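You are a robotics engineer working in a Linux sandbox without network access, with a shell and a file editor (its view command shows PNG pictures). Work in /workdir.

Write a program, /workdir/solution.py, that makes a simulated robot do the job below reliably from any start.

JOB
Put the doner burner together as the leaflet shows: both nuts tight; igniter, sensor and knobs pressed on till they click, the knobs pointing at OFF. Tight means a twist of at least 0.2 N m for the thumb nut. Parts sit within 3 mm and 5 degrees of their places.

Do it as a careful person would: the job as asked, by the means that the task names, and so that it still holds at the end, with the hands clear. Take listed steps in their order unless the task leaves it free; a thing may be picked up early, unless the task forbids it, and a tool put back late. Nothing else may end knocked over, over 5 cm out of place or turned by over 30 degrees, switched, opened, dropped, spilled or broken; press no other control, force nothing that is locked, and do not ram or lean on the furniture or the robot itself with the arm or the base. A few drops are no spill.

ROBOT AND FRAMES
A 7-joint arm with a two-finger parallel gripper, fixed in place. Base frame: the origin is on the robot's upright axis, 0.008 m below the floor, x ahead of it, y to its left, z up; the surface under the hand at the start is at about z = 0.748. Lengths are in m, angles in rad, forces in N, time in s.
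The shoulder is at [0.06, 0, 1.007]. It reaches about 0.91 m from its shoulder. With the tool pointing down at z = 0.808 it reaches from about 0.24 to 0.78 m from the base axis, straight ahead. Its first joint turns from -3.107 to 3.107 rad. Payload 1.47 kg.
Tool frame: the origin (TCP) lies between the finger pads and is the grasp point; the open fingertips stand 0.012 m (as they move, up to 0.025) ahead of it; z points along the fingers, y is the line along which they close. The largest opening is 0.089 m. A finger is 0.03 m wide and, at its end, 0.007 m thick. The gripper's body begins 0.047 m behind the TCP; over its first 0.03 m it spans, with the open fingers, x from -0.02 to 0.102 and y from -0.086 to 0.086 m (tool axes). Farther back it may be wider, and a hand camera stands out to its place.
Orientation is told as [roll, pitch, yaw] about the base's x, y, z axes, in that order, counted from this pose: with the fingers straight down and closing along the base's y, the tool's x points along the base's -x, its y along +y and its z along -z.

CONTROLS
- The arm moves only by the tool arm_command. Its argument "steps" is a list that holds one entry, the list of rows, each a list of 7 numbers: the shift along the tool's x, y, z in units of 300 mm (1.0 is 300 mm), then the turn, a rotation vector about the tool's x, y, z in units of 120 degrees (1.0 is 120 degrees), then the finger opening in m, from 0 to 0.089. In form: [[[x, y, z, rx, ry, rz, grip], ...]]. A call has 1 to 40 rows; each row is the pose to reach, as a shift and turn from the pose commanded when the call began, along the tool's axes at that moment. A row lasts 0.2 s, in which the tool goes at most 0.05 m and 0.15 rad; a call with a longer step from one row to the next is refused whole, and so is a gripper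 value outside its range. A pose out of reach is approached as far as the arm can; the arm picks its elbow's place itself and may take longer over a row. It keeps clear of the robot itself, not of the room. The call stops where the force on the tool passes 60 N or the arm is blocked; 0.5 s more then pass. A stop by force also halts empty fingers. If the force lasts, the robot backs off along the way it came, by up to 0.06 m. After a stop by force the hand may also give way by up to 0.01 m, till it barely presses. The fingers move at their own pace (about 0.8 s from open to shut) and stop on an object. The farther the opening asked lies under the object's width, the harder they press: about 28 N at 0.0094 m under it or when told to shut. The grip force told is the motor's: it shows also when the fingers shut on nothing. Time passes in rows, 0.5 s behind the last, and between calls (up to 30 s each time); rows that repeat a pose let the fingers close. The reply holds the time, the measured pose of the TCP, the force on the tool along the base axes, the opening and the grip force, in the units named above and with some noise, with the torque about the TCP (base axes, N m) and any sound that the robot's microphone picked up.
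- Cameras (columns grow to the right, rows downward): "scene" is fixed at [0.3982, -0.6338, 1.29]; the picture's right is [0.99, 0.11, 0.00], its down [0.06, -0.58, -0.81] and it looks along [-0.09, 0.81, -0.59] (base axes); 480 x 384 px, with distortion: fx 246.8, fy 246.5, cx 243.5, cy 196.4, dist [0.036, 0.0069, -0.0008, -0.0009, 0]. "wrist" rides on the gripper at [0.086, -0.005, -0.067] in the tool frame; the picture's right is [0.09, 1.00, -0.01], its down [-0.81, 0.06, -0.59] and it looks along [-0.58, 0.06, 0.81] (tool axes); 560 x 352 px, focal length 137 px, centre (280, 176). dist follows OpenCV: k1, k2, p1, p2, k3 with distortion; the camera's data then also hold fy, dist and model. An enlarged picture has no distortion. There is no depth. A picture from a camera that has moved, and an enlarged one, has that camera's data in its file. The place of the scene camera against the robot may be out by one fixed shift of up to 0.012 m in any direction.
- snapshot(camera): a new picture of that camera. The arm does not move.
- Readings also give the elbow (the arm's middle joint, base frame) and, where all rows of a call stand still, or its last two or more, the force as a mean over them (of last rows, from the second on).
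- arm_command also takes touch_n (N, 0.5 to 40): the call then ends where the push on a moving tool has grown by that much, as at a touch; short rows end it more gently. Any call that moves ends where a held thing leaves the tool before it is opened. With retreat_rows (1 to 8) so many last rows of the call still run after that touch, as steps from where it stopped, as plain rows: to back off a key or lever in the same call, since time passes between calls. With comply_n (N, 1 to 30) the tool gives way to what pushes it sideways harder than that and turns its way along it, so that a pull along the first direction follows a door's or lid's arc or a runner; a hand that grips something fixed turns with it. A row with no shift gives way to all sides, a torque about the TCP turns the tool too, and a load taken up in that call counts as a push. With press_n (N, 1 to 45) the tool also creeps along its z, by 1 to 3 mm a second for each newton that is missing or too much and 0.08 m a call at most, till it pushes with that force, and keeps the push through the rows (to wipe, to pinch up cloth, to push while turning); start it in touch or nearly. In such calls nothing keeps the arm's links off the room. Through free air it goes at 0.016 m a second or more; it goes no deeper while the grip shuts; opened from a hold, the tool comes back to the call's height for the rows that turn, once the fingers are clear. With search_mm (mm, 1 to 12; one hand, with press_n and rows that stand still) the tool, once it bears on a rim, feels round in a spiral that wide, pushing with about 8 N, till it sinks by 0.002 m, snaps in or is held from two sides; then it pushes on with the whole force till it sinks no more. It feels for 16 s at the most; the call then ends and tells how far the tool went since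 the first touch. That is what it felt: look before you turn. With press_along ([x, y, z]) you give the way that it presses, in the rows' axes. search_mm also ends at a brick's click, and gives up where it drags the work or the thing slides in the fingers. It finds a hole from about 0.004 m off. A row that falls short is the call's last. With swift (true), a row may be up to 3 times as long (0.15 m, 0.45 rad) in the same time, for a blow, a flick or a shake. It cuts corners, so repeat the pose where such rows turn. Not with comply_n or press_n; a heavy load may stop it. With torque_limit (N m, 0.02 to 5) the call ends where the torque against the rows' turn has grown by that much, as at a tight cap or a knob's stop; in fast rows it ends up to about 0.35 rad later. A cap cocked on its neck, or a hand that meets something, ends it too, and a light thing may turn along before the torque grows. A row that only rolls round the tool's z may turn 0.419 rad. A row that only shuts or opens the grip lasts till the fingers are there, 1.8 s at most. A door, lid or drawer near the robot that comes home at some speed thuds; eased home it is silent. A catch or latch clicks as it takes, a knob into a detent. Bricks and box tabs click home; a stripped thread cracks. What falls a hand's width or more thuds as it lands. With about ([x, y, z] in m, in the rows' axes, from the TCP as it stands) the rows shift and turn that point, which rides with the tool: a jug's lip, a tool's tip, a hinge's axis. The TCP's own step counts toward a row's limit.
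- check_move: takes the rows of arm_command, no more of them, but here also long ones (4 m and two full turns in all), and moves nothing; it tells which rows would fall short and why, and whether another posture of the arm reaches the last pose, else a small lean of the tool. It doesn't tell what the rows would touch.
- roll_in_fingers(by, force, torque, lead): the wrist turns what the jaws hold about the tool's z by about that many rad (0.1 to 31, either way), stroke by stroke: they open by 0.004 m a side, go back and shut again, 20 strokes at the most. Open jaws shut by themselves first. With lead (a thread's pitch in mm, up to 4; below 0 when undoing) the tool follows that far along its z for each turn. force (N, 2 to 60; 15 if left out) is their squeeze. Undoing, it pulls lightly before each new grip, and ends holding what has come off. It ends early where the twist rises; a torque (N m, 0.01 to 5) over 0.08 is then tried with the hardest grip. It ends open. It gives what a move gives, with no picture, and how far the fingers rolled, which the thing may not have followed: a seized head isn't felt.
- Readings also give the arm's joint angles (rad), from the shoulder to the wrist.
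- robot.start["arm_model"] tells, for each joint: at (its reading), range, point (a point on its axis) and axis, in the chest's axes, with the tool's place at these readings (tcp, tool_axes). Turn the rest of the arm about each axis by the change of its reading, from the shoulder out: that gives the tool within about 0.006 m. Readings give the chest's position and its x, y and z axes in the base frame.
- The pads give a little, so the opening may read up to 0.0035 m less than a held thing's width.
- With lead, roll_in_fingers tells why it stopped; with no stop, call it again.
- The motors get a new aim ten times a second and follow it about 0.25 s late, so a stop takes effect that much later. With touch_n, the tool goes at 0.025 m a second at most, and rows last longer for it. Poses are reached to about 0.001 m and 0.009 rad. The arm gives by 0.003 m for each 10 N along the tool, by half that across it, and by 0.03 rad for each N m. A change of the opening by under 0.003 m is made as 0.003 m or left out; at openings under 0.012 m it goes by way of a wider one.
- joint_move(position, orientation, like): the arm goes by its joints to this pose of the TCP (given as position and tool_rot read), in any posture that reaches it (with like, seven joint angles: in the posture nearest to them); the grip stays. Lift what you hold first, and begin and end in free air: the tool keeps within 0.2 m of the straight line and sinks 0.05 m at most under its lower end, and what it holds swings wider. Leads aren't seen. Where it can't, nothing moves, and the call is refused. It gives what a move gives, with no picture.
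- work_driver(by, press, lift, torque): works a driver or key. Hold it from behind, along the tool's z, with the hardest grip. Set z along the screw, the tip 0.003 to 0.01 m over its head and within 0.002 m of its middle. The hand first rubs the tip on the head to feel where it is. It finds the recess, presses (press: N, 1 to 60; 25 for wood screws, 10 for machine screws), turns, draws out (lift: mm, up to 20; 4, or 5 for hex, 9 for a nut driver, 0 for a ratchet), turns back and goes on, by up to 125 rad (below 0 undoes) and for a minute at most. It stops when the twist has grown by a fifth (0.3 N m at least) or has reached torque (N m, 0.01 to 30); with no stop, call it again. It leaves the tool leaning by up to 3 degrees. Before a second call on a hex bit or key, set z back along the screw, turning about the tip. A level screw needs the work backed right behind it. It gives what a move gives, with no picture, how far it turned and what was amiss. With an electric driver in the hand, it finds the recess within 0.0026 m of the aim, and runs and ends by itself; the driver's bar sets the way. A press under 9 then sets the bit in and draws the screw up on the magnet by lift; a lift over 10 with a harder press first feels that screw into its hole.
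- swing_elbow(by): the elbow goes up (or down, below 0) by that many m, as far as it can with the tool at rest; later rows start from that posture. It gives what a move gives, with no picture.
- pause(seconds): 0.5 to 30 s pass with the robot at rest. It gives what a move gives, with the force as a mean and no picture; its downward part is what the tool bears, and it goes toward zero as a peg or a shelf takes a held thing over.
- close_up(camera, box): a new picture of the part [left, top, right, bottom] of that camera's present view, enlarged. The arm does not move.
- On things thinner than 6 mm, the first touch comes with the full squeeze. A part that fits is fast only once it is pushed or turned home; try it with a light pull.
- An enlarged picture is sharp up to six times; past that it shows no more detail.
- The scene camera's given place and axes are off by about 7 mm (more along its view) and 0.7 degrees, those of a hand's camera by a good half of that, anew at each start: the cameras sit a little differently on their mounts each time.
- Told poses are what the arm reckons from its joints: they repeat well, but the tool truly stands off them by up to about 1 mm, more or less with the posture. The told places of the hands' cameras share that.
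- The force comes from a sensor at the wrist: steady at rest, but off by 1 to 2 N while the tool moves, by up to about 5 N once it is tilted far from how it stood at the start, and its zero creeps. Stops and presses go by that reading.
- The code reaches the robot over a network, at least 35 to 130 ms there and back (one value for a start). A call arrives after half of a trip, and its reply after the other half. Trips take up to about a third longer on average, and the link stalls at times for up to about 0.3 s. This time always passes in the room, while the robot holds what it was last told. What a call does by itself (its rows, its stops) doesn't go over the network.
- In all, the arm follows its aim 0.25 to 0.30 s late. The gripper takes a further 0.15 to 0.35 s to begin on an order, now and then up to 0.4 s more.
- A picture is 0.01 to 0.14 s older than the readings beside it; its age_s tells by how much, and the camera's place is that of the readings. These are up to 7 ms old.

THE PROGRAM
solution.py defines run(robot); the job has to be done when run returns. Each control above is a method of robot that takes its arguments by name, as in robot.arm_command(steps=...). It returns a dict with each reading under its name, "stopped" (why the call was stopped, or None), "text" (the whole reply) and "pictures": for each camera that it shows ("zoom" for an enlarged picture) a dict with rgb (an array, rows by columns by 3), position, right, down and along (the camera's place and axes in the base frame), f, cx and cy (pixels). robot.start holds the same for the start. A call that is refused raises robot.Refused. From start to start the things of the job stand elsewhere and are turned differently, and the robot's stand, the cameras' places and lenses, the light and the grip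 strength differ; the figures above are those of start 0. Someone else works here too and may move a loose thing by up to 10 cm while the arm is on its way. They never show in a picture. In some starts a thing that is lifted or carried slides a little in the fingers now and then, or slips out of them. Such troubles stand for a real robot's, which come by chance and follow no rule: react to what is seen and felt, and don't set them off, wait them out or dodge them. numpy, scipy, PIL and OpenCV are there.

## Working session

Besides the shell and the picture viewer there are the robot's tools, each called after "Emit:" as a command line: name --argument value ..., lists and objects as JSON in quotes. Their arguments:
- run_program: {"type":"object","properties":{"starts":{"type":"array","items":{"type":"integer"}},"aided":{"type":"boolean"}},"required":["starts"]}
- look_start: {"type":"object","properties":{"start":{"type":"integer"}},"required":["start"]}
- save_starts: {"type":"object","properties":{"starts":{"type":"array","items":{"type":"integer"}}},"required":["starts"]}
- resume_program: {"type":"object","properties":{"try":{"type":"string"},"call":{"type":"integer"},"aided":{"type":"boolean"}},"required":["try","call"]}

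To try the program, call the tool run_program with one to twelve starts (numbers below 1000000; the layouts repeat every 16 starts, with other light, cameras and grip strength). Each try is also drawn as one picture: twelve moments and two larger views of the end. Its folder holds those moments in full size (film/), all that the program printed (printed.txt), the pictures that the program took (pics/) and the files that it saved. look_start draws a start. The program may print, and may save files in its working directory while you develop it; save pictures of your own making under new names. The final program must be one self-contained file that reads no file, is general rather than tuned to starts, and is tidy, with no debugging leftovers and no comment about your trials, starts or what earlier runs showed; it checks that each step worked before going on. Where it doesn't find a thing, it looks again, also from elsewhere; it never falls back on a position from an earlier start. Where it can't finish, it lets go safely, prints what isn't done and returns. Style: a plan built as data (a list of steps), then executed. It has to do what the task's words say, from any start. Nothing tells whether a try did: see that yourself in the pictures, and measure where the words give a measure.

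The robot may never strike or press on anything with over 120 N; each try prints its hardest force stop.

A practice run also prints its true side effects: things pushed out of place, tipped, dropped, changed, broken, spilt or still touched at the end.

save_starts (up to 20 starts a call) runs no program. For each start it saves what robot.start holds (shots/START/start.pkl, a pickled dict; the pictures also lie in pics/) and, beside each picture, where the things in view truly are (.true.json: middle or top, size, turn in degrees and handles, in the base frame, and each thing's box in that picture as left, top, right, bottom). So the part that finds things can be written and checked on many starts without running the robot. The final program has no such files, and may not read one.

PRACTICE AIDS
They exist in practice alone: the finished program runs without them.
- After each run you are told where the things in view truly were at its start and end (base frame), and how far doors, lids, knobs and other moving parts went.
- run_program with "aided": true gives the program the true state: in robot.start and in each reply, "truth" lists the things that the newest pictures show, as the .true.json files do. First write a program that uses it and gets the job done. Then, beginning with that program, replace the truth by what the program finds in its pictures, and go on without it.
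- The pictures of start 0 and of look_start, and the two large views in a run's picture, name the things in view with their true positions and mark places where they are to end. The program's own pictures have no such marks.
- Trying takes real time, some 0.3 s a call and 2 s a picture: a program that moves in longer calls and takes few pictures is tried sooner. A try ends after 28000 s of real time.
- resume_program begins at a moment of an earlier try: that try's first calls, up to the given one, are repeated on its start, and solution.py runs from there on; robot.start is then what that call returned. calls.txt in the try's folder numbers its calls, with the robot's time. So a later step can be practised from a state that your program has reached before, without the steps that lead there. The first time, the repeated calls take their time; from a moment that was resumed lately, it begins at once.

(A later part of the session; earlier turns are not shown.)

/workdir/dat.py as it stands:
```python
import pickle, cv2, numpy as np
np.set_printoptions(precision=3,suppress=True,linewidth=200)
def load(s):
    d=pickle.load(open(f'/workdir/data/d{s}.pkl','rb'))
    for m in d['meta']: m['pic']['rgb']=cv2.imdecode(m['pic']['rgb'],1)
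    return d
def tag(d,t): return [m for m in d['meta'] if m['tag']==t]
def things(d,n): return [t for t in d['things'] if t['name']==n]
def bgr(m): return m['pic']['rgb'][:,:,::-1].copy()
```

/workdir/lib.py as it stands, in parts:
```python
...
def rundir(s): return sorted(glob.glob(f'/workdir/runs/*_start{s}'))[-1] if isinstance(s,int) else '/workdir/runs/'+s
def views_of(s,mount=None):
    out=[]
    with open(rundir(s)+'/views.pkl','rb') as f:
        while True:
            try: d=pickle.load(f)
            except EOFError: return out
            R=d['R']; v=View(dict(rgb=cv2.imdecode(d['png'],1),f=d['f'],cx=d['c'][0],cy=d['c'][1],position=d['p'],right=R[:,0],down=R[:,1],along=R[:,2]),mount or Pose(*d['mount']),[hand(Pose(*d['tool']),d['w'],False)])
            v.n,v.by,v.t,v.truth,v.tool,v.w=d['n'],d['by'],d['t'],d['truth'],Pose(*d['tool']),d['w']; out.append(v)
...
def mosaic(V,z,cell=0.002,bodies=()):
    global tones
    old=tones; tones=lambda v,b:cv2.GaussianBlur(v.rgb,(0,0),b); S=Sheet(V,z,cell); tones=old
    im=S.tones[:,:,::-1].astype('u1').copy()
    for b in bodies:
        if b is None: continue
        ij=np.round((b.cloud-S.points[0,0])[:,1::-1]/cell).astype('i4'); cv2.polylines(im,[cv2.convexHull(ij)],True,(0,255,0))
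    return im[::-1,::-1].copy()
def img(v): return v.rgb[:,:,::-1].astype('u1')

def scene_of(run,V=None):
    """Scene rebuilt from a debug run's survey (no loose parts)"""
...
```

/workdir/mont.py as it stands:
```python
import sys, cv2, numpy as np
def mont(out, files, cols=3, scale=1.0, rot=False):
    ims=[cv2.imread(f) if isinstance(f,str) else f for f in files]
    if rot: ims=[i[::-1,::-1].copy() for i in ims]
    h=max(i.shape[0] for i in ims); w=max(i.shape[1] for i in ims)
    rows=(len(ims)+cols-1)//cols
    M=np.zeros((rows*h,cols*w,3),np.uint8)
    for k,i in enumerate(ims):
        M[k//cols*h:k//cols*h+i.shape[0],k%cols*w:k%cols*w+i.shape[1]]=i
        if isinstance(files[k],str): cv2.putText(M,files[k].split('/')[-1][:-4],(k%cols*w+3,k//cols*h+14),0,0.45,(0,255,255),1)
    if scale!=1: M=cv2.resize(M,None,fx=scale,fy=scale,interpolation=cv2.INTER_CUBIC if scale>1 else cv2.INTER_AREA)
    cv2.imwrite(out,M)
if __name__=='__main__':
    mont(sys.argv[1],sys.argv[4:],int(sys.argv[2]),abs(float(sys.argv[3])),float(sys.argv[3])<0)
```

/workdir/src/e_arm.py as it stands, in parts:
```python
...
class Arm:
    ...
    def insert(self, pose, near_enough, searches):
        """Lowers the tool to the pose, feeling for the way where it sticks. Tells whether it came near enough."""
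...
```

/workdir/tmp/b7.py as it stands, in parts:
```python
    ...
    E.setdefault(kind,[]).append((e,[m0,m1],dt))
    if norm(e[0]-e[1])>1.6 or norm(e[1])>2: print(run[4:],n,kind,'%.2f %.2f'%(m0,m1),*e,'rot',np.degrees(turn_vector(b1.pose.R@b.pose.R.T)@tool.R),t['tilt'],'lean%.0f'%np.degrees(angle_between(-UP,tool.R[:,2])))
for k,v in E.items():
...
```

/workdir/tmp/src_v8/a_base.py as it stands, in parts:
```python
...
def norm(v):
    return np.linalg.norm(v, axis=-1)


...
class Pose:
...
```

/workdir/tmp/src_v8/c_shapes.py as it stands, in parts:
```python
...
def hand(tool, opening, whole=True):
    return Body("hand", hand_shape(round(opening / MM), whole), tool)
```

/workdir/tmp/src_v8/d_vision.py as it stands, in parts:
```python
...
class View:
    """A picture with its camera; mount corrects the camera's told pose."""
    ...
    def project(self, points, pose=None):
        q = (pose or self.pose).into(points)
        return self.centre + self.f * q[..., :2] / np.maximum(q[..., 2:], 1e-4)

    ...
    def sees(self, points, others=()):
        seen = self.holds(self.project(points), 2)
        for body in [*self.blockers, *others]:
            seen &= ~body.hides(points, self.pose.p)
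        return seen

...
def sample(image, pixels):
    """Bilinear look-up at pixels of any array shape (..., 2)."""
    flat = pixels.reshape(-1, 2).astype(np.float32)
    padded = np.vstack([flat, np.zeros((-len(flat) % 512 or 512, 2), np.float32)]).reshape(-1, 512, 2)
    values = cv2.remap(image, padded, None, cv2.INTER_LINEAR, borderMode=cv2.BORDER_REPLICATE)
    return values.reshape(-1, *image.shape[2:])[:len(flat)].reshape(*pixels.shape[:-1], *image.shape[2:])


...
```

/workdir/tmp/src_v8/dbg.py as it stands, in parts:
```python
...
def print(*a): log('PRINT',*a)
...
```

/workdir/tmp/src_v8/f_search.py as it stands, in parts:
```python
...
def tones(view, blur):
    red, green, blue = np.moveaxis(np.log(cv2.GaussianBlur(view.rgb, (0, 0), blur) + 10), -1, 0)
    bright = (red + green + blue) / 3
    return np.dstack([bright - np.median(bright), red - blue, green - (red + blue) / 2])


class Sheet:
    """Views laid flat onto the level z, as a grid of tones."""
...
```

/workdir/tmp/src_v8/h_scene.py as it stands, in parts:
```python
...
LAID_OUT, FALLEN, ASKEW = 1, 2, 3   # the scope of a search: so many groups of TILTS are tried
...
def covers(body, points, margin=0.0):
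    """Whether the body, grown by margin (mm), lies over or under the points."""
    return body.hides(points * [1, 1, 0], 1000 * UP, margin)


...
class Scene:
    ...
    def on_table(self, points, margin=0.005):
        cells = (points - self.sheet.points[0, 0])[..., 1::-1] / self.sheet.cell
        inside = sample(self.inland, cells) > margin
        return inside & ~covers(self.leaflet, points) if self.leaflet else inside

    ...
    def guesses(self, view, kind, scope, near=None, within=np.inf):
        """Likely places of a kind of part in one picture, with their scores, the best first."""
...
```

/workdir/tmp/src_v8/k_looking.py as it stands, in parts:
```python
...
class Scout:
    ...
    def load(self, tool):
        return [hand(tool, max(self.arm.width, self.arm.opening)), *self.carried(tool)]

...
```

```bash
cd /workdir && for s in 120 121 122 127; do echo == $s; ./ctx 038_start$s "did not get hold" 12 0 1 170 | grep -v come_to_rest; grep -A60 "did not get hold" runs/038_start$s/log.txt | grep -m2 RECOG | cut -c1-170; done
```

```text
== 120
 t720.7 go<fly_over [ 0.8046 -0.1063 0.8509] y-2.48 l0.21 q3 0.10 q7 -0.76 F [-0.8 -1.1 -1. ] T [ 0.14 -0.16 0.05] w40.3 0
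 t722.9 go<fly_over [ 0.8376 -0.1094 0.8471] y2.88 l0.31 q3 -0.07 q7 0.13 F [-0.6 -1.4 -0.6] T [ 0.18 -0.12 0.08] w40.3 0
 match pick v[113] 0.86 nut[ 0.8351 -0.1086 0.7544] yaw0 tilt0 
 t725.4 go<settle [ 0.8374 -0.1098 0.8012] y2.88 l0.32 q3 -0.07 q7 0.13 F [-0.6 -1.9 -0.8] T [ 0.26 -0.14 0.11] w40.3 0
 t727.3 go<settle [ 0.8378 -0.1097 0.8011] y2.88 l0.32 q3 -0.07 q7 0.13 F [-0.6 -1.6 -0.4] T [ 0.23 -0.11 0.09] w40.3 0
 t729.1 go<settle [ 0.838 -0.1082 0.7991] y2.88 l0.31 q3 -0.07 q7 0.14 F [-0.6 -2.1 -0.5] T [ 0.28 -0.12 0.1 ] w40.3 0
 t730.7 lower<pick [ 0.8382 -0.1089 0.779 ] y2.88 l0.31 q3 -0.07 q7 0.14 F [-1. -1.5 -0.6] T [ 0.2 -0.18 0.09] w40.3 0
 t732.3 grip<pick [ 0.8382 -0.1089 0.779 ] y2.88 l0.31 q3 -0.07 q7 0.14 F [-0.9 -1.4 -0.6] T [ 0.17 -0.15 0.07] w16.3 0
 t733.7 grip<pick [ 0.8379 -0.1097 0.7789] y2.88 l0.31 q3 -0.07 q7 0.13 F [-0.9 -1.5 -0.6] T [ 0.17 -0.15 0.07] w40.3 0
PRINT nut 1: the fingers did not get hold of the nut
  RECOG inspect v[115, 116] nut[ 0.7434 -0.0909  0.7621] yaw0 tilt0 -> nut[ 0.7434 -0.0909  0.7621] yaw0 tilt0 1.02 
  RECOG check v[120, 121] nut[0.7083 0.3667 0.8331] yaw32 tilt0 -> nut[0.7084 0.3656 0.8331] yaw32 tilt0 1.00 
== 121
 PICK spacer[ 0.4388 -0.0046 0.7588] yaw0 tilt0 lean4 roll-0.0 play14
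 t579.9 go<fly_over [ 0.4374 -0.0054 0.8479] y-3.14 l0.07 q3 -0.13 q7 0.01 F [-0.5 -0.4 -0.3] T [ 0.06 -0.05 0. ] w32.1 0
 match pick v[91] 0.91 spacer[ 0.4388 -0.0046 0.7588] yaw0 tilt0 
 t582.5 go<settle [ 0.438 -0.0056 0.8065] y-3.14 l0.07 q3 -0.13 q7 -0.02 F [-0.2 -0.3 0. ] T [0.05 0. 0. ] w32.1 0
 t584.6 go<settle [ 0.4371 -0.0049 0.8063] y3.14 l0.07 q3 -0.13 q7 -0.01 F [-0.4 -0.2 0. ] T [ 0.02 -0.04 0. ] w32.1 0
 t586.6 go<settle [ 0.4376 -0.0042 0.8076] y3.14 l0.07 q3 -0.13 q7 -0.00 F [-0.5 -0.2 -0.2] T [ 0.03 -0.06 0. ] w32.1 0
 t588.5 lower<pick [ 0.4377 -0.0044 0.7808] y3.14 l0.07 q3 -0.13 q7 -0.02 F [-0.5 -0.2 -0.3] T [ 0.03 -0.07 0.01] w32.1 0
 t590.0 grip<pick [ 0.4376 -0.0045 0.7807] y-3.14 l0.07 q3 -0.13 q7 -0.04 F [-0.5 -0.2 -0.2] T [ 0.02 -0.05 0. ] w8.0 0
 t591.7 grip<pick [ 0.4376 -0.0045 0.7807] y-3.14 l0.07 q3 -0.13 q7 -0.04 F [-0.5 -0.2 -0.1] T [ 0.01 -0.06 0. ] w32.1 0
PRINT spacer 1: the fingers did not get hold of the spacer
  RECOG inspect v[93, 94] spacer[ 0.7241 -0.3771  0.7588] yaw0 tilt0 -> spacer[ 0.7242 -0.3774  0.7595] yaw0 tilt0 1.04 
  RECOG check v[98, 99] spacer[0.7506 0.2117 0.8028] yaw73 tilt0 -> spacer[0.7506 0.2112 0.8028] yaw73 tilt0 1.08 
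== 122
 RECOG inspect v[41, 42] tile[0.7627 0.3701 0.7371] yaw89 tilt0 -> tile[0.7628 0.3705 0.7371] yaw89 tilt0 1.06 
 PICK tile[0.7628 0.3705 0.7371] yaw89 tilt0 lean24 roll0.6 play14
 t224.2 go<fly_over [0.7569 0.3704 0.8253] y3.11 l0.42 q3 -0.10 q7 0.69 F [-0.4 0.6 -0.3] T [-0.1 -0.07 0. ] w82.1 0
 match pick v[43] 0.91 tile[0.7627 0.3708 0.7371] yaw89 tilt0 
 t226.7 go<settle [0.7574 0.3705 0.775 ] y3.12 l0.42 q3 -0.11 q7 0.70 F [-0.5 0.3 -0.4] T [-0.06 -0.08 0.01] w82.1 0
 t228.6 go<settle [0.7561 0.3713 0.7753] y3.12 l0.41 q3 -0.10 q7 0.70 F [-0.2 0.3 -0.4] T [-0.06 -0.05 0.01] w82.1 0
 t231.1 lower<pick [0.7566 0.3713 0.7573] y3.12 l0.41 q3 -0.11 q7 0.70 F [-0.4 0.6 -0.3] T [-0.11 -0.07 -0.01] w82.1 0
 t232.5 grip<pick [0.7564 0.3712 0.757 ] y3.12 l0.41 q3 -0.11 q7 0.70 F [-0.4 0.3 -0.1] T [-0.05 -0.07 0.03] w57.0 0
 t233.9 grip<pick [0.7565 0.3712 0.7562] y3.12 l0.41 q3 -0.11 q7 0.70 F [-0.5 0.6 -0.1] T [-0.13 -0.12 -0.02] w82.1 0
PRINT tile 2: the fingers did not get hold of the tile
  RECOG inspect v[45, 46] tile[0.6286 0.3411 0.7371] yaw144 tilt0 -> tile[0.629  0.3406 0.738 ] yaw145 tilt0 0.92 
  RECOG check v[50, 51] tile[0.7556 0.0772 0.7835] yaw-86 tilt0 -> tile[0.7553 0.077  0.784 ] yaw-85 tilt0 0.98 
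== 127
 PICK nut[ 0.467 -0.1987 0.7424] yaw-0 tilt0 lean8 roll0.1 play14
 t1102.0 go<fly_over [ 0.474 -0.2027 0.836 ] y2.62 l0.14 q3 -0.21 q7 0.06 F [-0.5 -0.4 -0.4] T [ 0.04 -0.09 0.03] w40.7 0
 match pick v[135] 0.85 nut[ 0.4668 -0.1987 0.7424] yaw-0 tilt0 
 t1104.6 go<settle [ 0.4737 -0.2031 0.7869] y2.62 l0.14 q3 -0.19 q7 0.01 F [ 0.1 -0.4 -0.1] T [ 0.04 -0.01 0.03] w40.7 0
 t1106.6 go<settle [ 0.4741 -0.2023 0.7859] y2.62 l0.15 q3 -0.20 q7 0.02 F [-0.3 -0.2 -0.3] T [ 0.03 -0.05 0.04] w40.7 0
 t1108.5 go<settle [ 0.4728 -0.2026 0.787 ] y2.61 l0.14 q3 -0.19 q7 -0.00 F [-0.4 -0.6 -0.3] T [ 0.09 -0.07 0.04] w40.7 0
 t1110.2 lower<pick [ 0.4727 -0.202 0.7653] y2.62 l0.14 q3 -0.17 q7 -0.02 F [-0.4 -0.3 0. ] T [ 0.05 -0.06 0.04] w40.7 0
 t1111.7 grip<pick [ 0.4725 -0.2022 0.7653] y2.62 l0.14 q3 -0.17 q7 -0.02 F [-0.4 -0.2 -0.1] T [ 0.06 -0.06 0.04] w15.6 0
 t1113.1 grip<pick [ 0.4725 -0.2023 0.7654] y2.62 l0.14 q3 -0.17 q7 -0.02 F [-0.4 -0.2 -0.1] T [ 0.04 -0.06 0.04] w40.7 0
PRINT nut 2: the fingers did not get hold of the nut
  RECOG inspect v[137, 138] nut[ 0.467  -0.1987  0.7424] yaw-0 tilt0 -> nut[ 0.467  -0.1987  0.7424] yaw-0 tilt0 0.00 
  RECOG inspect v[140, 141] nut[ 0.4336 -0.2831  0.7424] yaw-0 tilt0 -> nut[ 0.4345 -0.2812  0.7424] yaw-0 tilt0 1.02 
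```

```bash
cd /workdir && grep -n -E "PRINT|RECOG|PICK|match pick|heard" runs/038_start130/log.txt | awk '/STEP sensor|held thing left/{f=1} f' | cut -c1-190 | head -70; sed -n 70,140p lib.py
```

```text
377:  t607.1 go<fly_over [ 0.5748 -0.3246  0.8941] y2.60 l0.01 q3 0.02 q7 -0.01 F [-0.2 -0.2  0.5] T [ 0.05 -0.05  0.02] w2.0 0 heard: thud stopped in row 5: the held thing left the tool
378:PRINT sensor: the arm was stopped (stopped in row 5: the held thing left the tool; the commanded pose is now the measured one)
391:  RECOG inspect v[100, 101] sensor[ 0.5745 -0.3245  0.7721] yaw14 tilt0 -> sensor[ 0.6263 -0.327   0.7569] yaw171 tilt134 0.26 
398:  RECOG inspect v[103, 104] sensor[ 0.5172 -0.0344  0.7442] yaw152 tilt90 -> sensor[ 0.5262 -0.0378  0.7875] yaw133 tilt39 0.43 
403:  RECOG inspect v[105, 106] sensor[ 0.5507 -0.4088  0.7721] yaw-0 tilt0 -> sensor[ 0.5411 -0.4203  0.7614] yaw1 tilt22 0.40 
408:  RECOG inspect v[107, 108] sensor[ 0.5336 -0.4606  0.7721] yaw-0 tilt0 -> sensor[ 0.5257 -0.4704  0.7682] yaw-88 tilt152 0.39 
413:  RECOG inspect v[109, 110] sensor[ 0.64   -0.1418  0.8104] yaw-0 tilt0 -> sensor[ 0.6001 -0.1719  0.8048] yaw54 tilt33 0.55 
418:  RECOG inspect v[111, 112] sensor[ 0.6324 -0.3358  0.7636] yaw-0 tilt0 -> sensor[ 0.5946 -0.2998  0.7682] yaw82 tilt142 0.29 
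455:  RECOG inspect v[128, 129] sensor[0.7016 0.068  0.8104] yaw0 tilt0 -> sensor[0.602  0.1011 0.7611] yaw59 tilt44 0.47 
460:  RECOG inspect v[130, 131] sensor[ 0.5184 -0.0327  0.7442] yaw-26 tilt90 -> sensor[ 0.5127 -0.0544  0.7577] yaw138 tilt37 0.55 
465:  RECOG inspect v[132, 133] sensor[ 0.5272 -0.4598  0.7721] yaw-0 tilt0 -> sensor[ 0.541  -0.4132  0.7623] yaw-126 tilt152 0.33 
470:  RECOG inspect v[134, 135] sensor[ 0.5409 -0.4125  0.7721] yaw-0 tilt0 -> sensor[ 0.5344 -0.4634  0.7702] yaw-65 tilt150 0.38 
475:  RECOG inspect v[136, 137] sensor[ 0.5048 -0.0697  0.7636] yaw-0 tilt0 -> sensor[ 0.504  -0.0731  0.7618] yaw0 tilt4 0.38 
480:  RECOG inspect v[138, 139] sensor[ 0.6448 -0.1192  0.8104] yaw-0 tilt0 -> sensor[ 0.6024 -0.1703  0.8087] yaw-111 tilt154 0.61 
485:  RECOG inspect v[140, 141] sensor[ 0.6024 -0.1703  0.8087] yaw-111 tilt154 -> sensor[ 0.5753 -0.2322  0.8132] yaw-150 tilt153 0.50 
492:  RECOG inspect v[143, 144] sensor[ 0.5107 -0.0504  0.7442] yaw-27 tilt90 -> sensor[ 0.5192 -0.0457  0.7572] yaw180 tilt121 0.39 
497:  RECOG inspect v[145, 146] sensor[ 0.6443 -0.1328  0.8104] yaw-0 tilt0 -> sensor[ 0.5992 -0.1699  0.8056] yaw-109 tilt152 0.65 
502:  RECOG inspect v[147, 148] sensor[ 0.5496 -0.2288  0.7442] yaw157 tilt90 -> sensor[ 0.5483 -0.2299  0.7589] yaw-110 tilt154 0.59 
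508:  RECOG inspect v[149, 150] sensor[0.5504 0.122  0.7442] yaw-121 tilt90 -> sensor[0.5548 0.138  0.7681] yaw110 tilt45 0.64 
513:  RECOG inspect v[151, 152] sensor[ 0.5214 -0.0759  0.7442] yaw68 tilt90 -> sensor[ 0.518  -0.0488  0.7553] yaw-17 tilt70 0.47 
518:  RECOG inspect v[153, 154] sensor[ 0.5253 -0.0188  0.7442] yaw156 tilt90 -> sensor[ 0.5175 -0.0536  0.7579] yaw115 tilt41 0.40 
519:  PICK sensor[ 0.5992 -0.1699  0.8056] yaw-109 tilt152 lean37 roll0.4 play14
522:    match pick v[155] 0.28 sensor[ 0.5981 -0.1689  0.8056] yaw-109 tilt152 
523:PRINT sensor: the sensor is no longer where it was
536:  RECOG inspect v[157, 158] sensor[ 0.5992 -0.1699  0.8056] yaw-109 tilt152 -> sensor[ 0.5697 -0.2298  0.8011] yaw-153 tilt150 0.52 
543:  RECOG inspect v[160, 161] sensor[ 0.6448 -0.134   0.8104] yaw0 tilt0 -> sensor[ 0.6557 -0.1462  0.8274] yaw-2 tilt18 0.42 
548:  RECOG inspect v[162, 163] sensor[ 0.5495 -0.2291  0.7442] yaw156 tilt90 -> sensor[ 0.5516 -0.2315  0.7664] yaw-103 tilt27 0.54 
553:  RECOG inspect v[164, 165] sensor[ 0.4931 -0.0729  0.7845] yaw-0 tilt0 -> sensor[ 0.5152 -0.0477  0.7596] yaw161 tilt107 0.45 
558:  RECOG inspect v[166, 167] sensor[ 0.5213 -0.0758  0.7442] yaw69 tilt90 -> sensor[ 0.517  -0.0633  0.7623] yaw75 tilt33 0.42 
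563:  RECOG inspect v[168, 169] sensor[0.5587 0.1043 0.7651] yaw-122 tilt90 -> sensor[0.5787 0.1271 0.7797] yaw69 tilt92 0.47 
568:  RECOG inspect v[170, 171] sensor[ 0.51   -0.0513  0.7442] yaw-22 tilt90 -> sensor[ 0.5123 -0.0554  0.7607] yaw-27 tilt98 0.42 
605:  RECOG inspect v[187, 188] sensor[0.7014 0.0681 0.8104] yaw0 tilt0 -> sensor[0.7075 0.0697 0.8041] yaw-132 tilt148 0.36 
610:  RECOG inspect v[189, 190] sensor[ 0.5238 -0.019   0.7442] yaw163 tilt90 -> sensor[ 0.4975 -0.0504  0.7597] yaw-69 tilt133 0.44 
615:  RECOG inspect v[191, 192] sensor[0.5726 0.1241 0.7651] yaw62 tilt90 -> sensor[0.5587 0.1368 0.7733] yaw110 tilt47 0.53 
620:  RECOG inspect v[193, 194] sensor[ 0.5429 -0.4097  0.7721] yaw-0 tilt0 -> sensor[ 0.5394 -0.4604  0.7798] yaw-65 tilt150 0.37 
625:  RECOG inspect v[195, 196] sensor[ 0.5273 -0.4598  0.7721] yaw-0 tilt0 -> sensor[ 0.5484 -0.4196  0.7601] yaw-106 tilt156 0.32 
630:  RECOG inspect v[197, 198] sensor[ 0.5044 -0.0694  0.7636] yaw0 tilt0 -> sensor[ 0.5235 -0.0506  0.7763] yaw-81 tilt32 0.41 
666:  RECOG inspect v[214, 215] sensor[ 0.5433 -0.4271  0.7721] yaw-0 tilt0 -> sensor[ 0.5445 -0.4135  0.7688] yaw-98 tilt153 0.36 
671:  RECOG inspect v[216, 217] sensor[ 0.5517 -0.2294  0.7442] yaw156 tilt90 -> sensor[ 0.5546 -0.2233  0.7559] yaw6 tilt136 0.52 
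676:  RECOG inspect v[218, 219] sensor[ 0.6395 -0.1272  0.8104] yaw0 tilt0 -> sensor[ 0.5988 -0.1703  0.8048] yaw-113 tilt152 0.42 
681:  RECOG inspect v[220, 221] sensor[0.5496 0.099  0.7651] yaw63 tilt90 -> sensor[0.5693 0.1044 0.7644] yaw-1 tilt14 0.54 
686:  RECOG inspect v[222, 223] sensor[0.5444 0.0416 0.7442] yaw62 tilt90 -> sensor[0.56   0.0726 0.7596] yaw-45 tilt150 0.53 
691:  RECOG inspect v[224, 225] sensor[0.5401 0.0688 0.7651] yaw62 tilt90 -> sensor[0.5693 0.1006 0.7687] yaw0 tilt18 0.55 
728:  RECOG inspect v[241, 242] sensor[ 0.6414 -0.1322  0.8104] yaw-0 tilt0 -> sensor[ 0.6009 -0.1606  0.8011] yaw124 tilt36 0.40 
733:  RECOG inspect v[243, 244] sensor[ 0.597  -0.168   0.8104] yaw0 tilt0 -> sensor[ 0.5581 -0.229   0.7723] yaw-59 tilt154 0.54 
738:  RECOG inspect v[245, 246] sensor[ 0.5447 -0.2463  0.791 ] yaw-22 tilt90 -> sensor[ 0.5574 -0.2221  0.7693] yaw3 tilt35 0.67 
743:  RECOG inspect v[247, 248] sensor[ 0.5588 -0.215   0.7442] yaw-33 tilt90 -> sensor[ 0.5548 -0.2215  0.7638] yaw-150 tilt153 0.51 
748:  RECOG inspect v[249, 250] sensor[ 0.487  -0.0669  0.7636] yaw-0 tilt0 -> sensor[ 0.516  -0.0466  0.7597] yaw162 tilt108 0.46 
753:  RECOG inspect v[251, 252] sensor[ 0.5169 -0.4714  0.7721] yaw0 tilt0 -> sensor[ 0.5453 -0.4172  0.7731] yaw-137 tilt153 0.44 
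758:  RECOG inspect v[253, 254] sensor[ 0.5574 -0.2221  0.7693] yaw3 tilt35 -> sensor[ 0.5576 -0.2224  0.7696] yaw10 tilt33 0.57 
765:  RECOG inspect v[256, 257] sensor[ 0.6409 -0.1362  0.8104] yaw-0 tilt0 -> sensor[ 0.6005 -0.1616  0.8043] yaw-60 tilt143 0.39 
770:  RECOG inspect v[258, 259] sensor[ 0.5625 -0.2304  0.791 ] yaw155 tilt90 -> sensor[ 0.5592 -0.2274  0.772 ] yaw1 tilt32 0.50 
776:  RECOG inspect v[260, 261] sensor[ 0.5262 -0.0174  0.7442] yaw156 tilt90 -> sensor[ 0.5214 -0.0429  0.7814] yaw-27 tilt101 0.50 
781:  RECOG inspect v[262, 263] sensor[ 0.5466 -0.4025  0.7721] yaw-0 tilt0 -> sensor[ 0.5323 -0.4638  0.7683] yaw-0 tilt9 0.50 
786:  RECOG inspect v[264, 265] sensor[ 0.5216 -0.0756  0.7442] yaw59 tilt90 -> sensor[ 0.5216 -0.0574  0.7649] yaw102 tilt38 0.53 
791:  RECOG inspect v[266, 267] sensor[ 0.581  -0.2966  0.7721] yaw-0 tilt0 -> sensor[ 0.5497 -0.2374  0.7662] yaw18 tilt46 0.40 
792:PRINT Stopped: no sensor was found. Not done: sensor, spacer 1, spacer 2, guard, nut 1, nut 2, knob 1, knob 2.
def img(v): return v.rgb[:,:,::-1].astype('u1')

def scene_of(run,V=None):
    """Scene rebuilt from a debug run's survey (no loose parts)"""
    import os
    V=V or views_of(run); mount=V[-1].told.inverse()*V[-1].pose
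    S=[v for v in V if v.by=='sweep'][:15]; C=[v for v in V if v.by in('get_bearings','calibrate_on')][:7]
    for v in S+C: v.pose=v.told*mount
    fn=f'/workdir/tmp/scene_{rundir(run).split("/")[-1]}.pkl'
    if os.path.exists(fn): tone,p,R,sc,rest=pickle.load(open(fn,'rb'))
    else:
        sheet=Sheet(S,0.742,0.004); ahead=sheet.seen&(norm(sheet.points[...,:2]-[0.55,0])<0.35); tone=np.median(sheet.tones[ahead],0)*[0,1,1]
        _,case=find_large('case',S,0.742,tone,[0.97,1.03],lambda p:norm((p-SHOULDER)[...,:2])<0.85)
        case=fit(C,case,[.05,.05,.05,0,0,.2,.1],(14,12,10,8,6,5,4,3,2,2,1.5,1,1)); p,R,sc,rest=case.pose.p,case.pose.R,case.scale,None
    old=Scene.large
    if rest is not None: Scene.large=lambda s,k,*a:rest[k] and Body(k,SHAPES[k],Pose(*rest[k][:2]),rest[k][2])
    scene=Scene(S,tone,Body('case',SHAPES['case'],Pose(p,R),sc)); Scene.large=old
    pickle.dump((tone,p,R,sc,{k:b and (b.pose.p,b.pose.R,b.scale) for k,b in (('board',scene.board),('rest',scene.rest))}),open(fn,'wb'))
    return scene
def logged(run,fn):
    """(view numbers, kind, middle) of the match lines of a function"""
    import re; out={}
    for l in open(rundir(run)+'/log.txt'):
        m=re.match(r'\s+match %s v\[(.*?)\] \S+ (\w+)\[(.*?)\]'%fn,l)
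        if m: out[m[1]]=([int(x) for x in m[1].split(',')],m[2],np.array(m[3].split(),float))
    return list(out.values())
def true_near(V,kind,p):
    T=[t for v in V for t in v.truth or [] if NAMES.get(t['name'])==kind]
    return min(T,key=lambda t:norm(t['centre']-p)) if T else None
def body_at(scene,kind,t):
    b=scene.part(kind,Pose(R=turn_z(np.radians(t['yaw'])))); return b.at(b.pose.shifted(t['centre']-b.middle))
```

```bash
cd /workdir && cat > tmp/st2.py <<'E'
import json,glob,numpy as np
P={}
for d in glob.glob('shots/*'):
    s=int(d.split('/')[1])%16
    for f in glob.glob(d+'/pics/*.true.json'):
        j=json.load(open(f))
        for t in (j if isinstance(j,list) else j['things']): P.setdefault(s,{})[(t['name'],*np.round(t['centre'],2))]=t
for s in sorted(P):
    c=[t for t in P[s].values() if t['name']=='burner case'][0]['centre']
    b=lambda p:np.arctan2(p[1],p[0]-.06); r=lambda p:np.hypot(p[1],p[0]-.06)
    L=sorted((round(b(t['centre'])-b(c),2),round(r(t['centre']),2)) for t in P[s].values())
    print(s,len(L),'case b %.2f r %.2f'%(b(c),r(c)),np.array(L[:2]+L[-2:]).tolist(), 'r',min(x[1] for x in L))
E
python3 tmp/st2.py
```

```text
0 16 case b 0.12 r 0.59 [[-0.88, 0.47], [-0.71, 0.62], [0.65, 0.64], [0.85, 0.53]] r 0.34
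1 16 case b 0.54 r 0.69 [[-0.81, 0.45], [-0.73, 0.63], [0.51, 0.62], [0.71, 0.59]] r 0.39
2 16 case b -0.12 r 0.62 [[-0.93, 0.42], [-0.81, 0.72], [0.51, 0.67], [0.68, 0.41]] r 0.39
3 15 case b -0.05 r 0.61 [[-0.71, 0.41], [-0.66, 0.54], [0.87, 0.54], [1.0, 0.45]] r 0.36
4 15 case b 0.23 r 0.63 [[-0.92, 0.65], [-0.72, 0.66], [0.57, 0.73], [0.67, 0.59]] r 0.31
5 16 case b -0.44 r 0.63 [[-0.77, 0.7], [-0.66, 0.81], [0.45, 0.65], [0.6, 0.69]] r 0.35
6 16 case b 0.22 r 0.63 [[-1.04, 0.39], [-0.78, 0.61], [0.48, 0.59], [0.55, 0.76]] r 0.37
7 13 case b 0.33 r 0.63 [[-0.86, 0.4], [-0.73, 0.47], [0.7, 0.49], [0.7, 0.8]] r 0.38
8 16 case b 0.28 r 0.69 [[-0.78, 0.53], [-0.71, 0.62], [0.61, 0.6], [0.71, 0.75]] r 0.36
9 15 case b 0.06 r 0.65 [[-0.75, 0.73], [-0.69, 0.66], [0.56, 0.7], [0.66, 0.61]] r 0.34
10 16 case b 0.04 r 0.66 [[-0.81, 0.45], [-0.81, 0.68], [0.74, 0.54], [0.76, 0.76]] r 0.45
11 16 case b 0.17 r 0.60 [[-1.01, 0.6], [-0.99, 0.53], [0.54, 0.62], [0.81, 0.53]] r 0.38
12 16 case b -0.14 r 0.64 [[-0.81, 0.59], [-0.68, 0.75], [0.48, 0.69], [0.6, 0.64]] r 0.28
13 16 case b 0.33 r 0.63 [[-1.0, 0.57], [-0.92, 0.64], [0.58, 0.59], [0.82, 0.62]] r 0.37
14 16 case b 0.26 r 0.66 [[-0.93, 0.55], [-0.9, 0.42], [0.62, 0.76], [0.77, 0.46]] r 0.42
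15 16 case b -0.10 r 0.64 [[-0.91, 0.55], [-0.62, 0.55], [0.56, 0.66], [0.82, 0.66]] r 0.29
```

```bash
cd /workdir && cat > tmp/s130.py <<'E'
import sys; sys.path.insert(0,'/workdir')
from lib import *
np.set_printoptions(precision=3,suppress=True,linewidth=200)
run='038_start130'; V=views_of(run); sc=scene_of(run,V)
p=np.array([0.757,-0.483,0.744]); print('tz',sc.table_z,'on table',sc.on_table(p[None]),sc.table_tone, 'leaflet',covers(sc.leaflet,p))
S=[v for v in V if v.by=='sweep'][15:30]+[V[102]]
ims=[]
for v in S:
    if v.sees(p[None])[0]:
        print(v.n,v.project(p),'tone',sample(tones(v,1),v.project(p[None]))-sc.table_tone)
        g=sc.guesses(v,'sensor',FALLEN)
        print([(round(float(s),2),b.middle) for s,b in g[:3]],[(round(float(s),2),b.middle) for s,b in g if norm(b.middle-p)<0.03][:3])
        ims.append(img(v))
m=mosaic([v for v in V if v.by=='sweep'][15:30],sc.table_z,0.004,[sc.leaflet,sc.case,sc.board])
t=(np.clip(sc.inland*5000,0,255)*sc.on_table(sc.sheet.points)).astype('u1')[::-1,::-1]
m0=mosaic([v for v in V if v.by=='sweep'][:15],sc.table_z,0.004,[sc.leaflet,sc.case,sc.board])
cv2.imwrite('tmp/o.png',mont([cv2.resize(x,(560,352)) for x in ims[:3]+[m0,cv2.cvtColor(t.copy(),8)]],3))
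E
python3 tmp/s130.py; cat mont.py
```

```text
tz 0.7377802755462897 on table [False] [-0.    -0.056  0.066] leaflet False
126 [228.241  81.912] tone [[0.356 0.8   0.079]]
[] []
import sys, cv2, numpy as np
def mont(out, files, cols=3, scale=1.0, rot=False):
    ims=[cv2.imread(f) if isinstance(f,str) else f for f in files]
    if rot: ims=[i[::-1,::-1].copy() for i in ims]
    h=max(i.shape[0] for i in ims); w=max(i.shape[1] for i in ims)
    rows=(len(ims)+cols-1)//cols
    M=np.zeros((rows*h,cols*w,3),np.uint8)
    for k,i in enumerate(ims):
        M[k//cols*h:k//cols*h+i.shape[0],k%cols*w:k%cols*w+i.shape[1]]=i
        if isinstance(files[k],str): cv2.putText(M,files[k].split('/')[-1][:-4],(k%cols*w+3,k//cols*h+14),0,0.45,(0,255,255),1)
    if scale!=1: M=cv2.resize(M,None,fx=scale,fy=scale,interpolation=cv2.INTER_CUBIC if scale>1 else cv2.INTER_AREA)
    cv2.imwrite(out,M)
if __name__=='__main__':
    mont(sys.argv[1],sys.argv[4:],int(sys.argv[2]),abs(float(sys.argv[3])),float(sys.argv[3])<0)Traceback (most recent call last):
  File "/workdir/tmp/s130.py", line 17, in <module>
    cv2.imwrite('tmp/o.png',mont([cv2.resize(x,(560,352)) for x in ims[:3]+[m0,cv2.cvtColor(t.copy(),8)]],3))
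                            ~~~~^^^^^^^^^^^^^^^^^^^^^^^^^^^^^^^^^^^^^^^^^^^^^^^^^^^^^^^^^^^^^^^^^^^^^^^^^^^^
  File "/workdir/mont.py", line 3, in mont
    ims=[cv2.imread(f) if isinstance(f,str) else f for f in files]
                                                            ^^^^^
TypeError: 'int' object is not iterable
```

```bash
cd /workdir && sed -i '$d' tmp/s130.py && echo "mont('tmp/o.png',ims[:2]+[m0,cv2.cvtColor(t.copy(),8),m],2,1.3)" >> tmp/s130.py && python3 tmp/s130.py
```

```text
tz 0.7377802755462897 on table [False] [-0.    -0.056  0.066] leaflet False
126 [228.241  81.912] tone [[0.356 0.8   0.079]]
[] []
```

View /workdir/tmp/o.png

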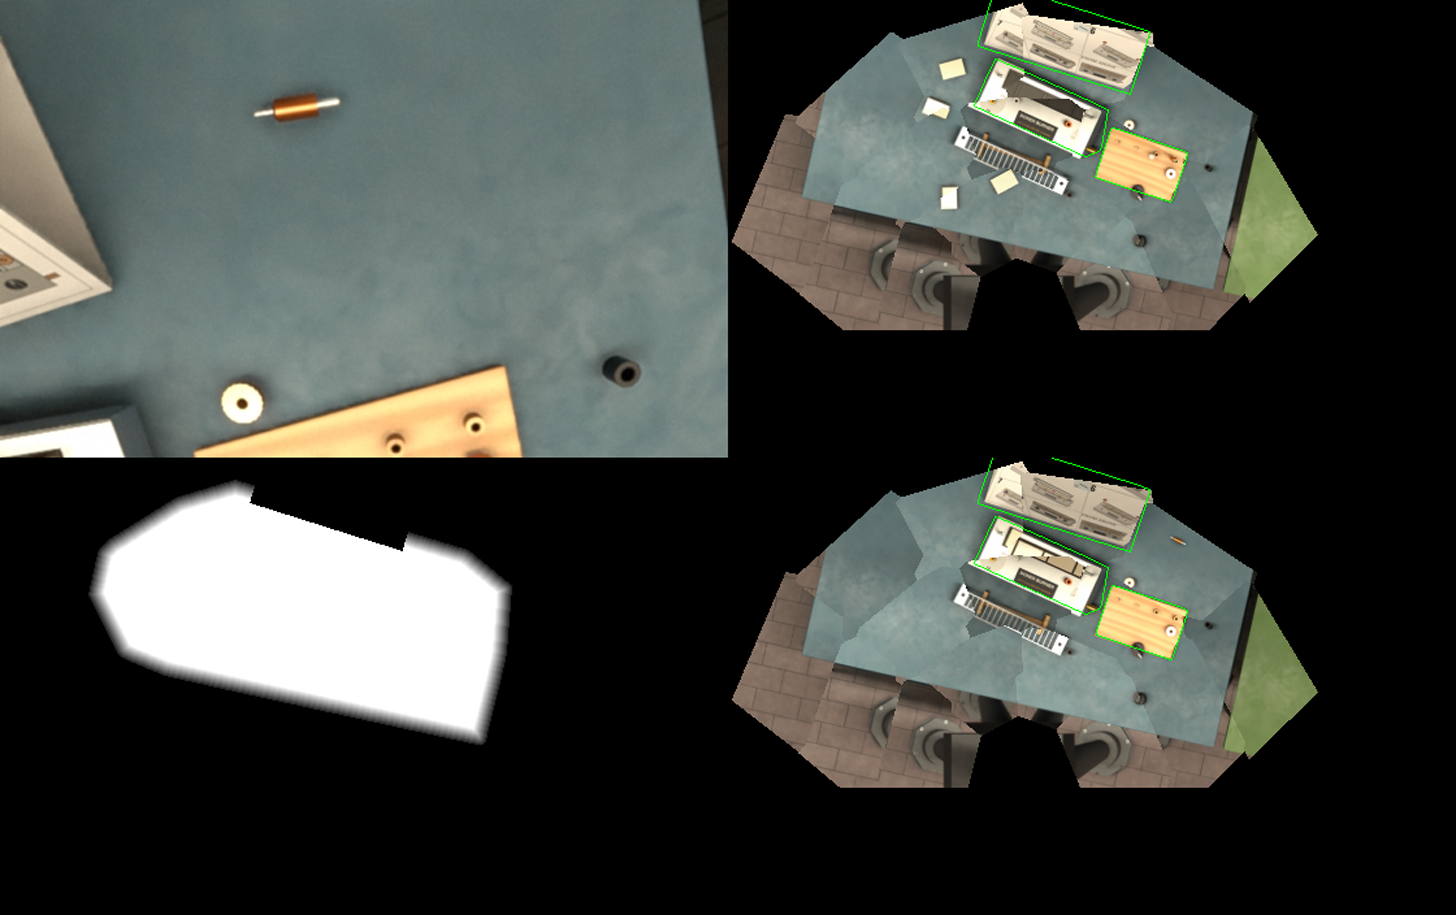

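```bash
cd /workdir && cat > tmp/m1.py <<'E'
import sys; sys.path.insert(0,'/workdir')
from lib import *
import os
def first(run,n):
    out=[]
    with open(rundir(run)+'/views.pkl','rb') as f:
        for _ in range(n):
            d=pickle.load(f); R=d['R']
            out.append(View(dict(rgb=cv2.imdecode(d['png'],1),f=d['f'],cx=d['c'][0],cy=d['c'][1],position=d['p'],right=R[:,0],down=R[:,1],along=R[:,2]),Pose(),[hand(Pose(*d['tool']),d['w'],False)]))
    return out
if __name__=='__main__':
    D={}
    for d in sorted(glob.glob('runs/03[4578]_start*')):
        run=d.split('/')[-1]; V=first(run,15); S=Sheet(V,0.742,0.004)
        D[run]=(S.tones,S.seen,S.points,mosaic(V,0.742,0.004))
    pickle.dump(D,open('tmp/sheets.pkl','wb'))
E
python3 tmp/m1.py; cat > tmp/m2.py <<'E'
import sys; sys.path.insert(0,'/workdir')
from lib import *
D=pickle.load(open('tmp/sheets.pkl','rb')); ims=[]
for run,(T,seen,P,m) in list(D.items())[-18:]:
    c=[0.55,0] if not run.endswith('125') else [0.33,0.53]
    tone=np.median(T[seen&(norm(P[...,:2]-c)<0.35)],0)*[0,1,1]
    d=norm((T-tone)[...,1:]); o=np.zeros((*d.shape,3),'u1')
    for th,col in ((0.3,(0,0,200)),(0.2,(0,200,255)),(0.13,(0,200,0)),(0.07,(255,255,255))): o[(d<th)&seen]=col
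    o=o[::-1,::-1].copy(); cv2.putText(o,run[9:]+' %.2f %.2f'%tuple(tone[1:]),(3,240),0,0.7,(255,0,255),2)
    ims+=[m,o]
mont('tmp/o.png',ims,6,0.62)
E
python3 tmp/m2.py
```

```text
(no output)
```

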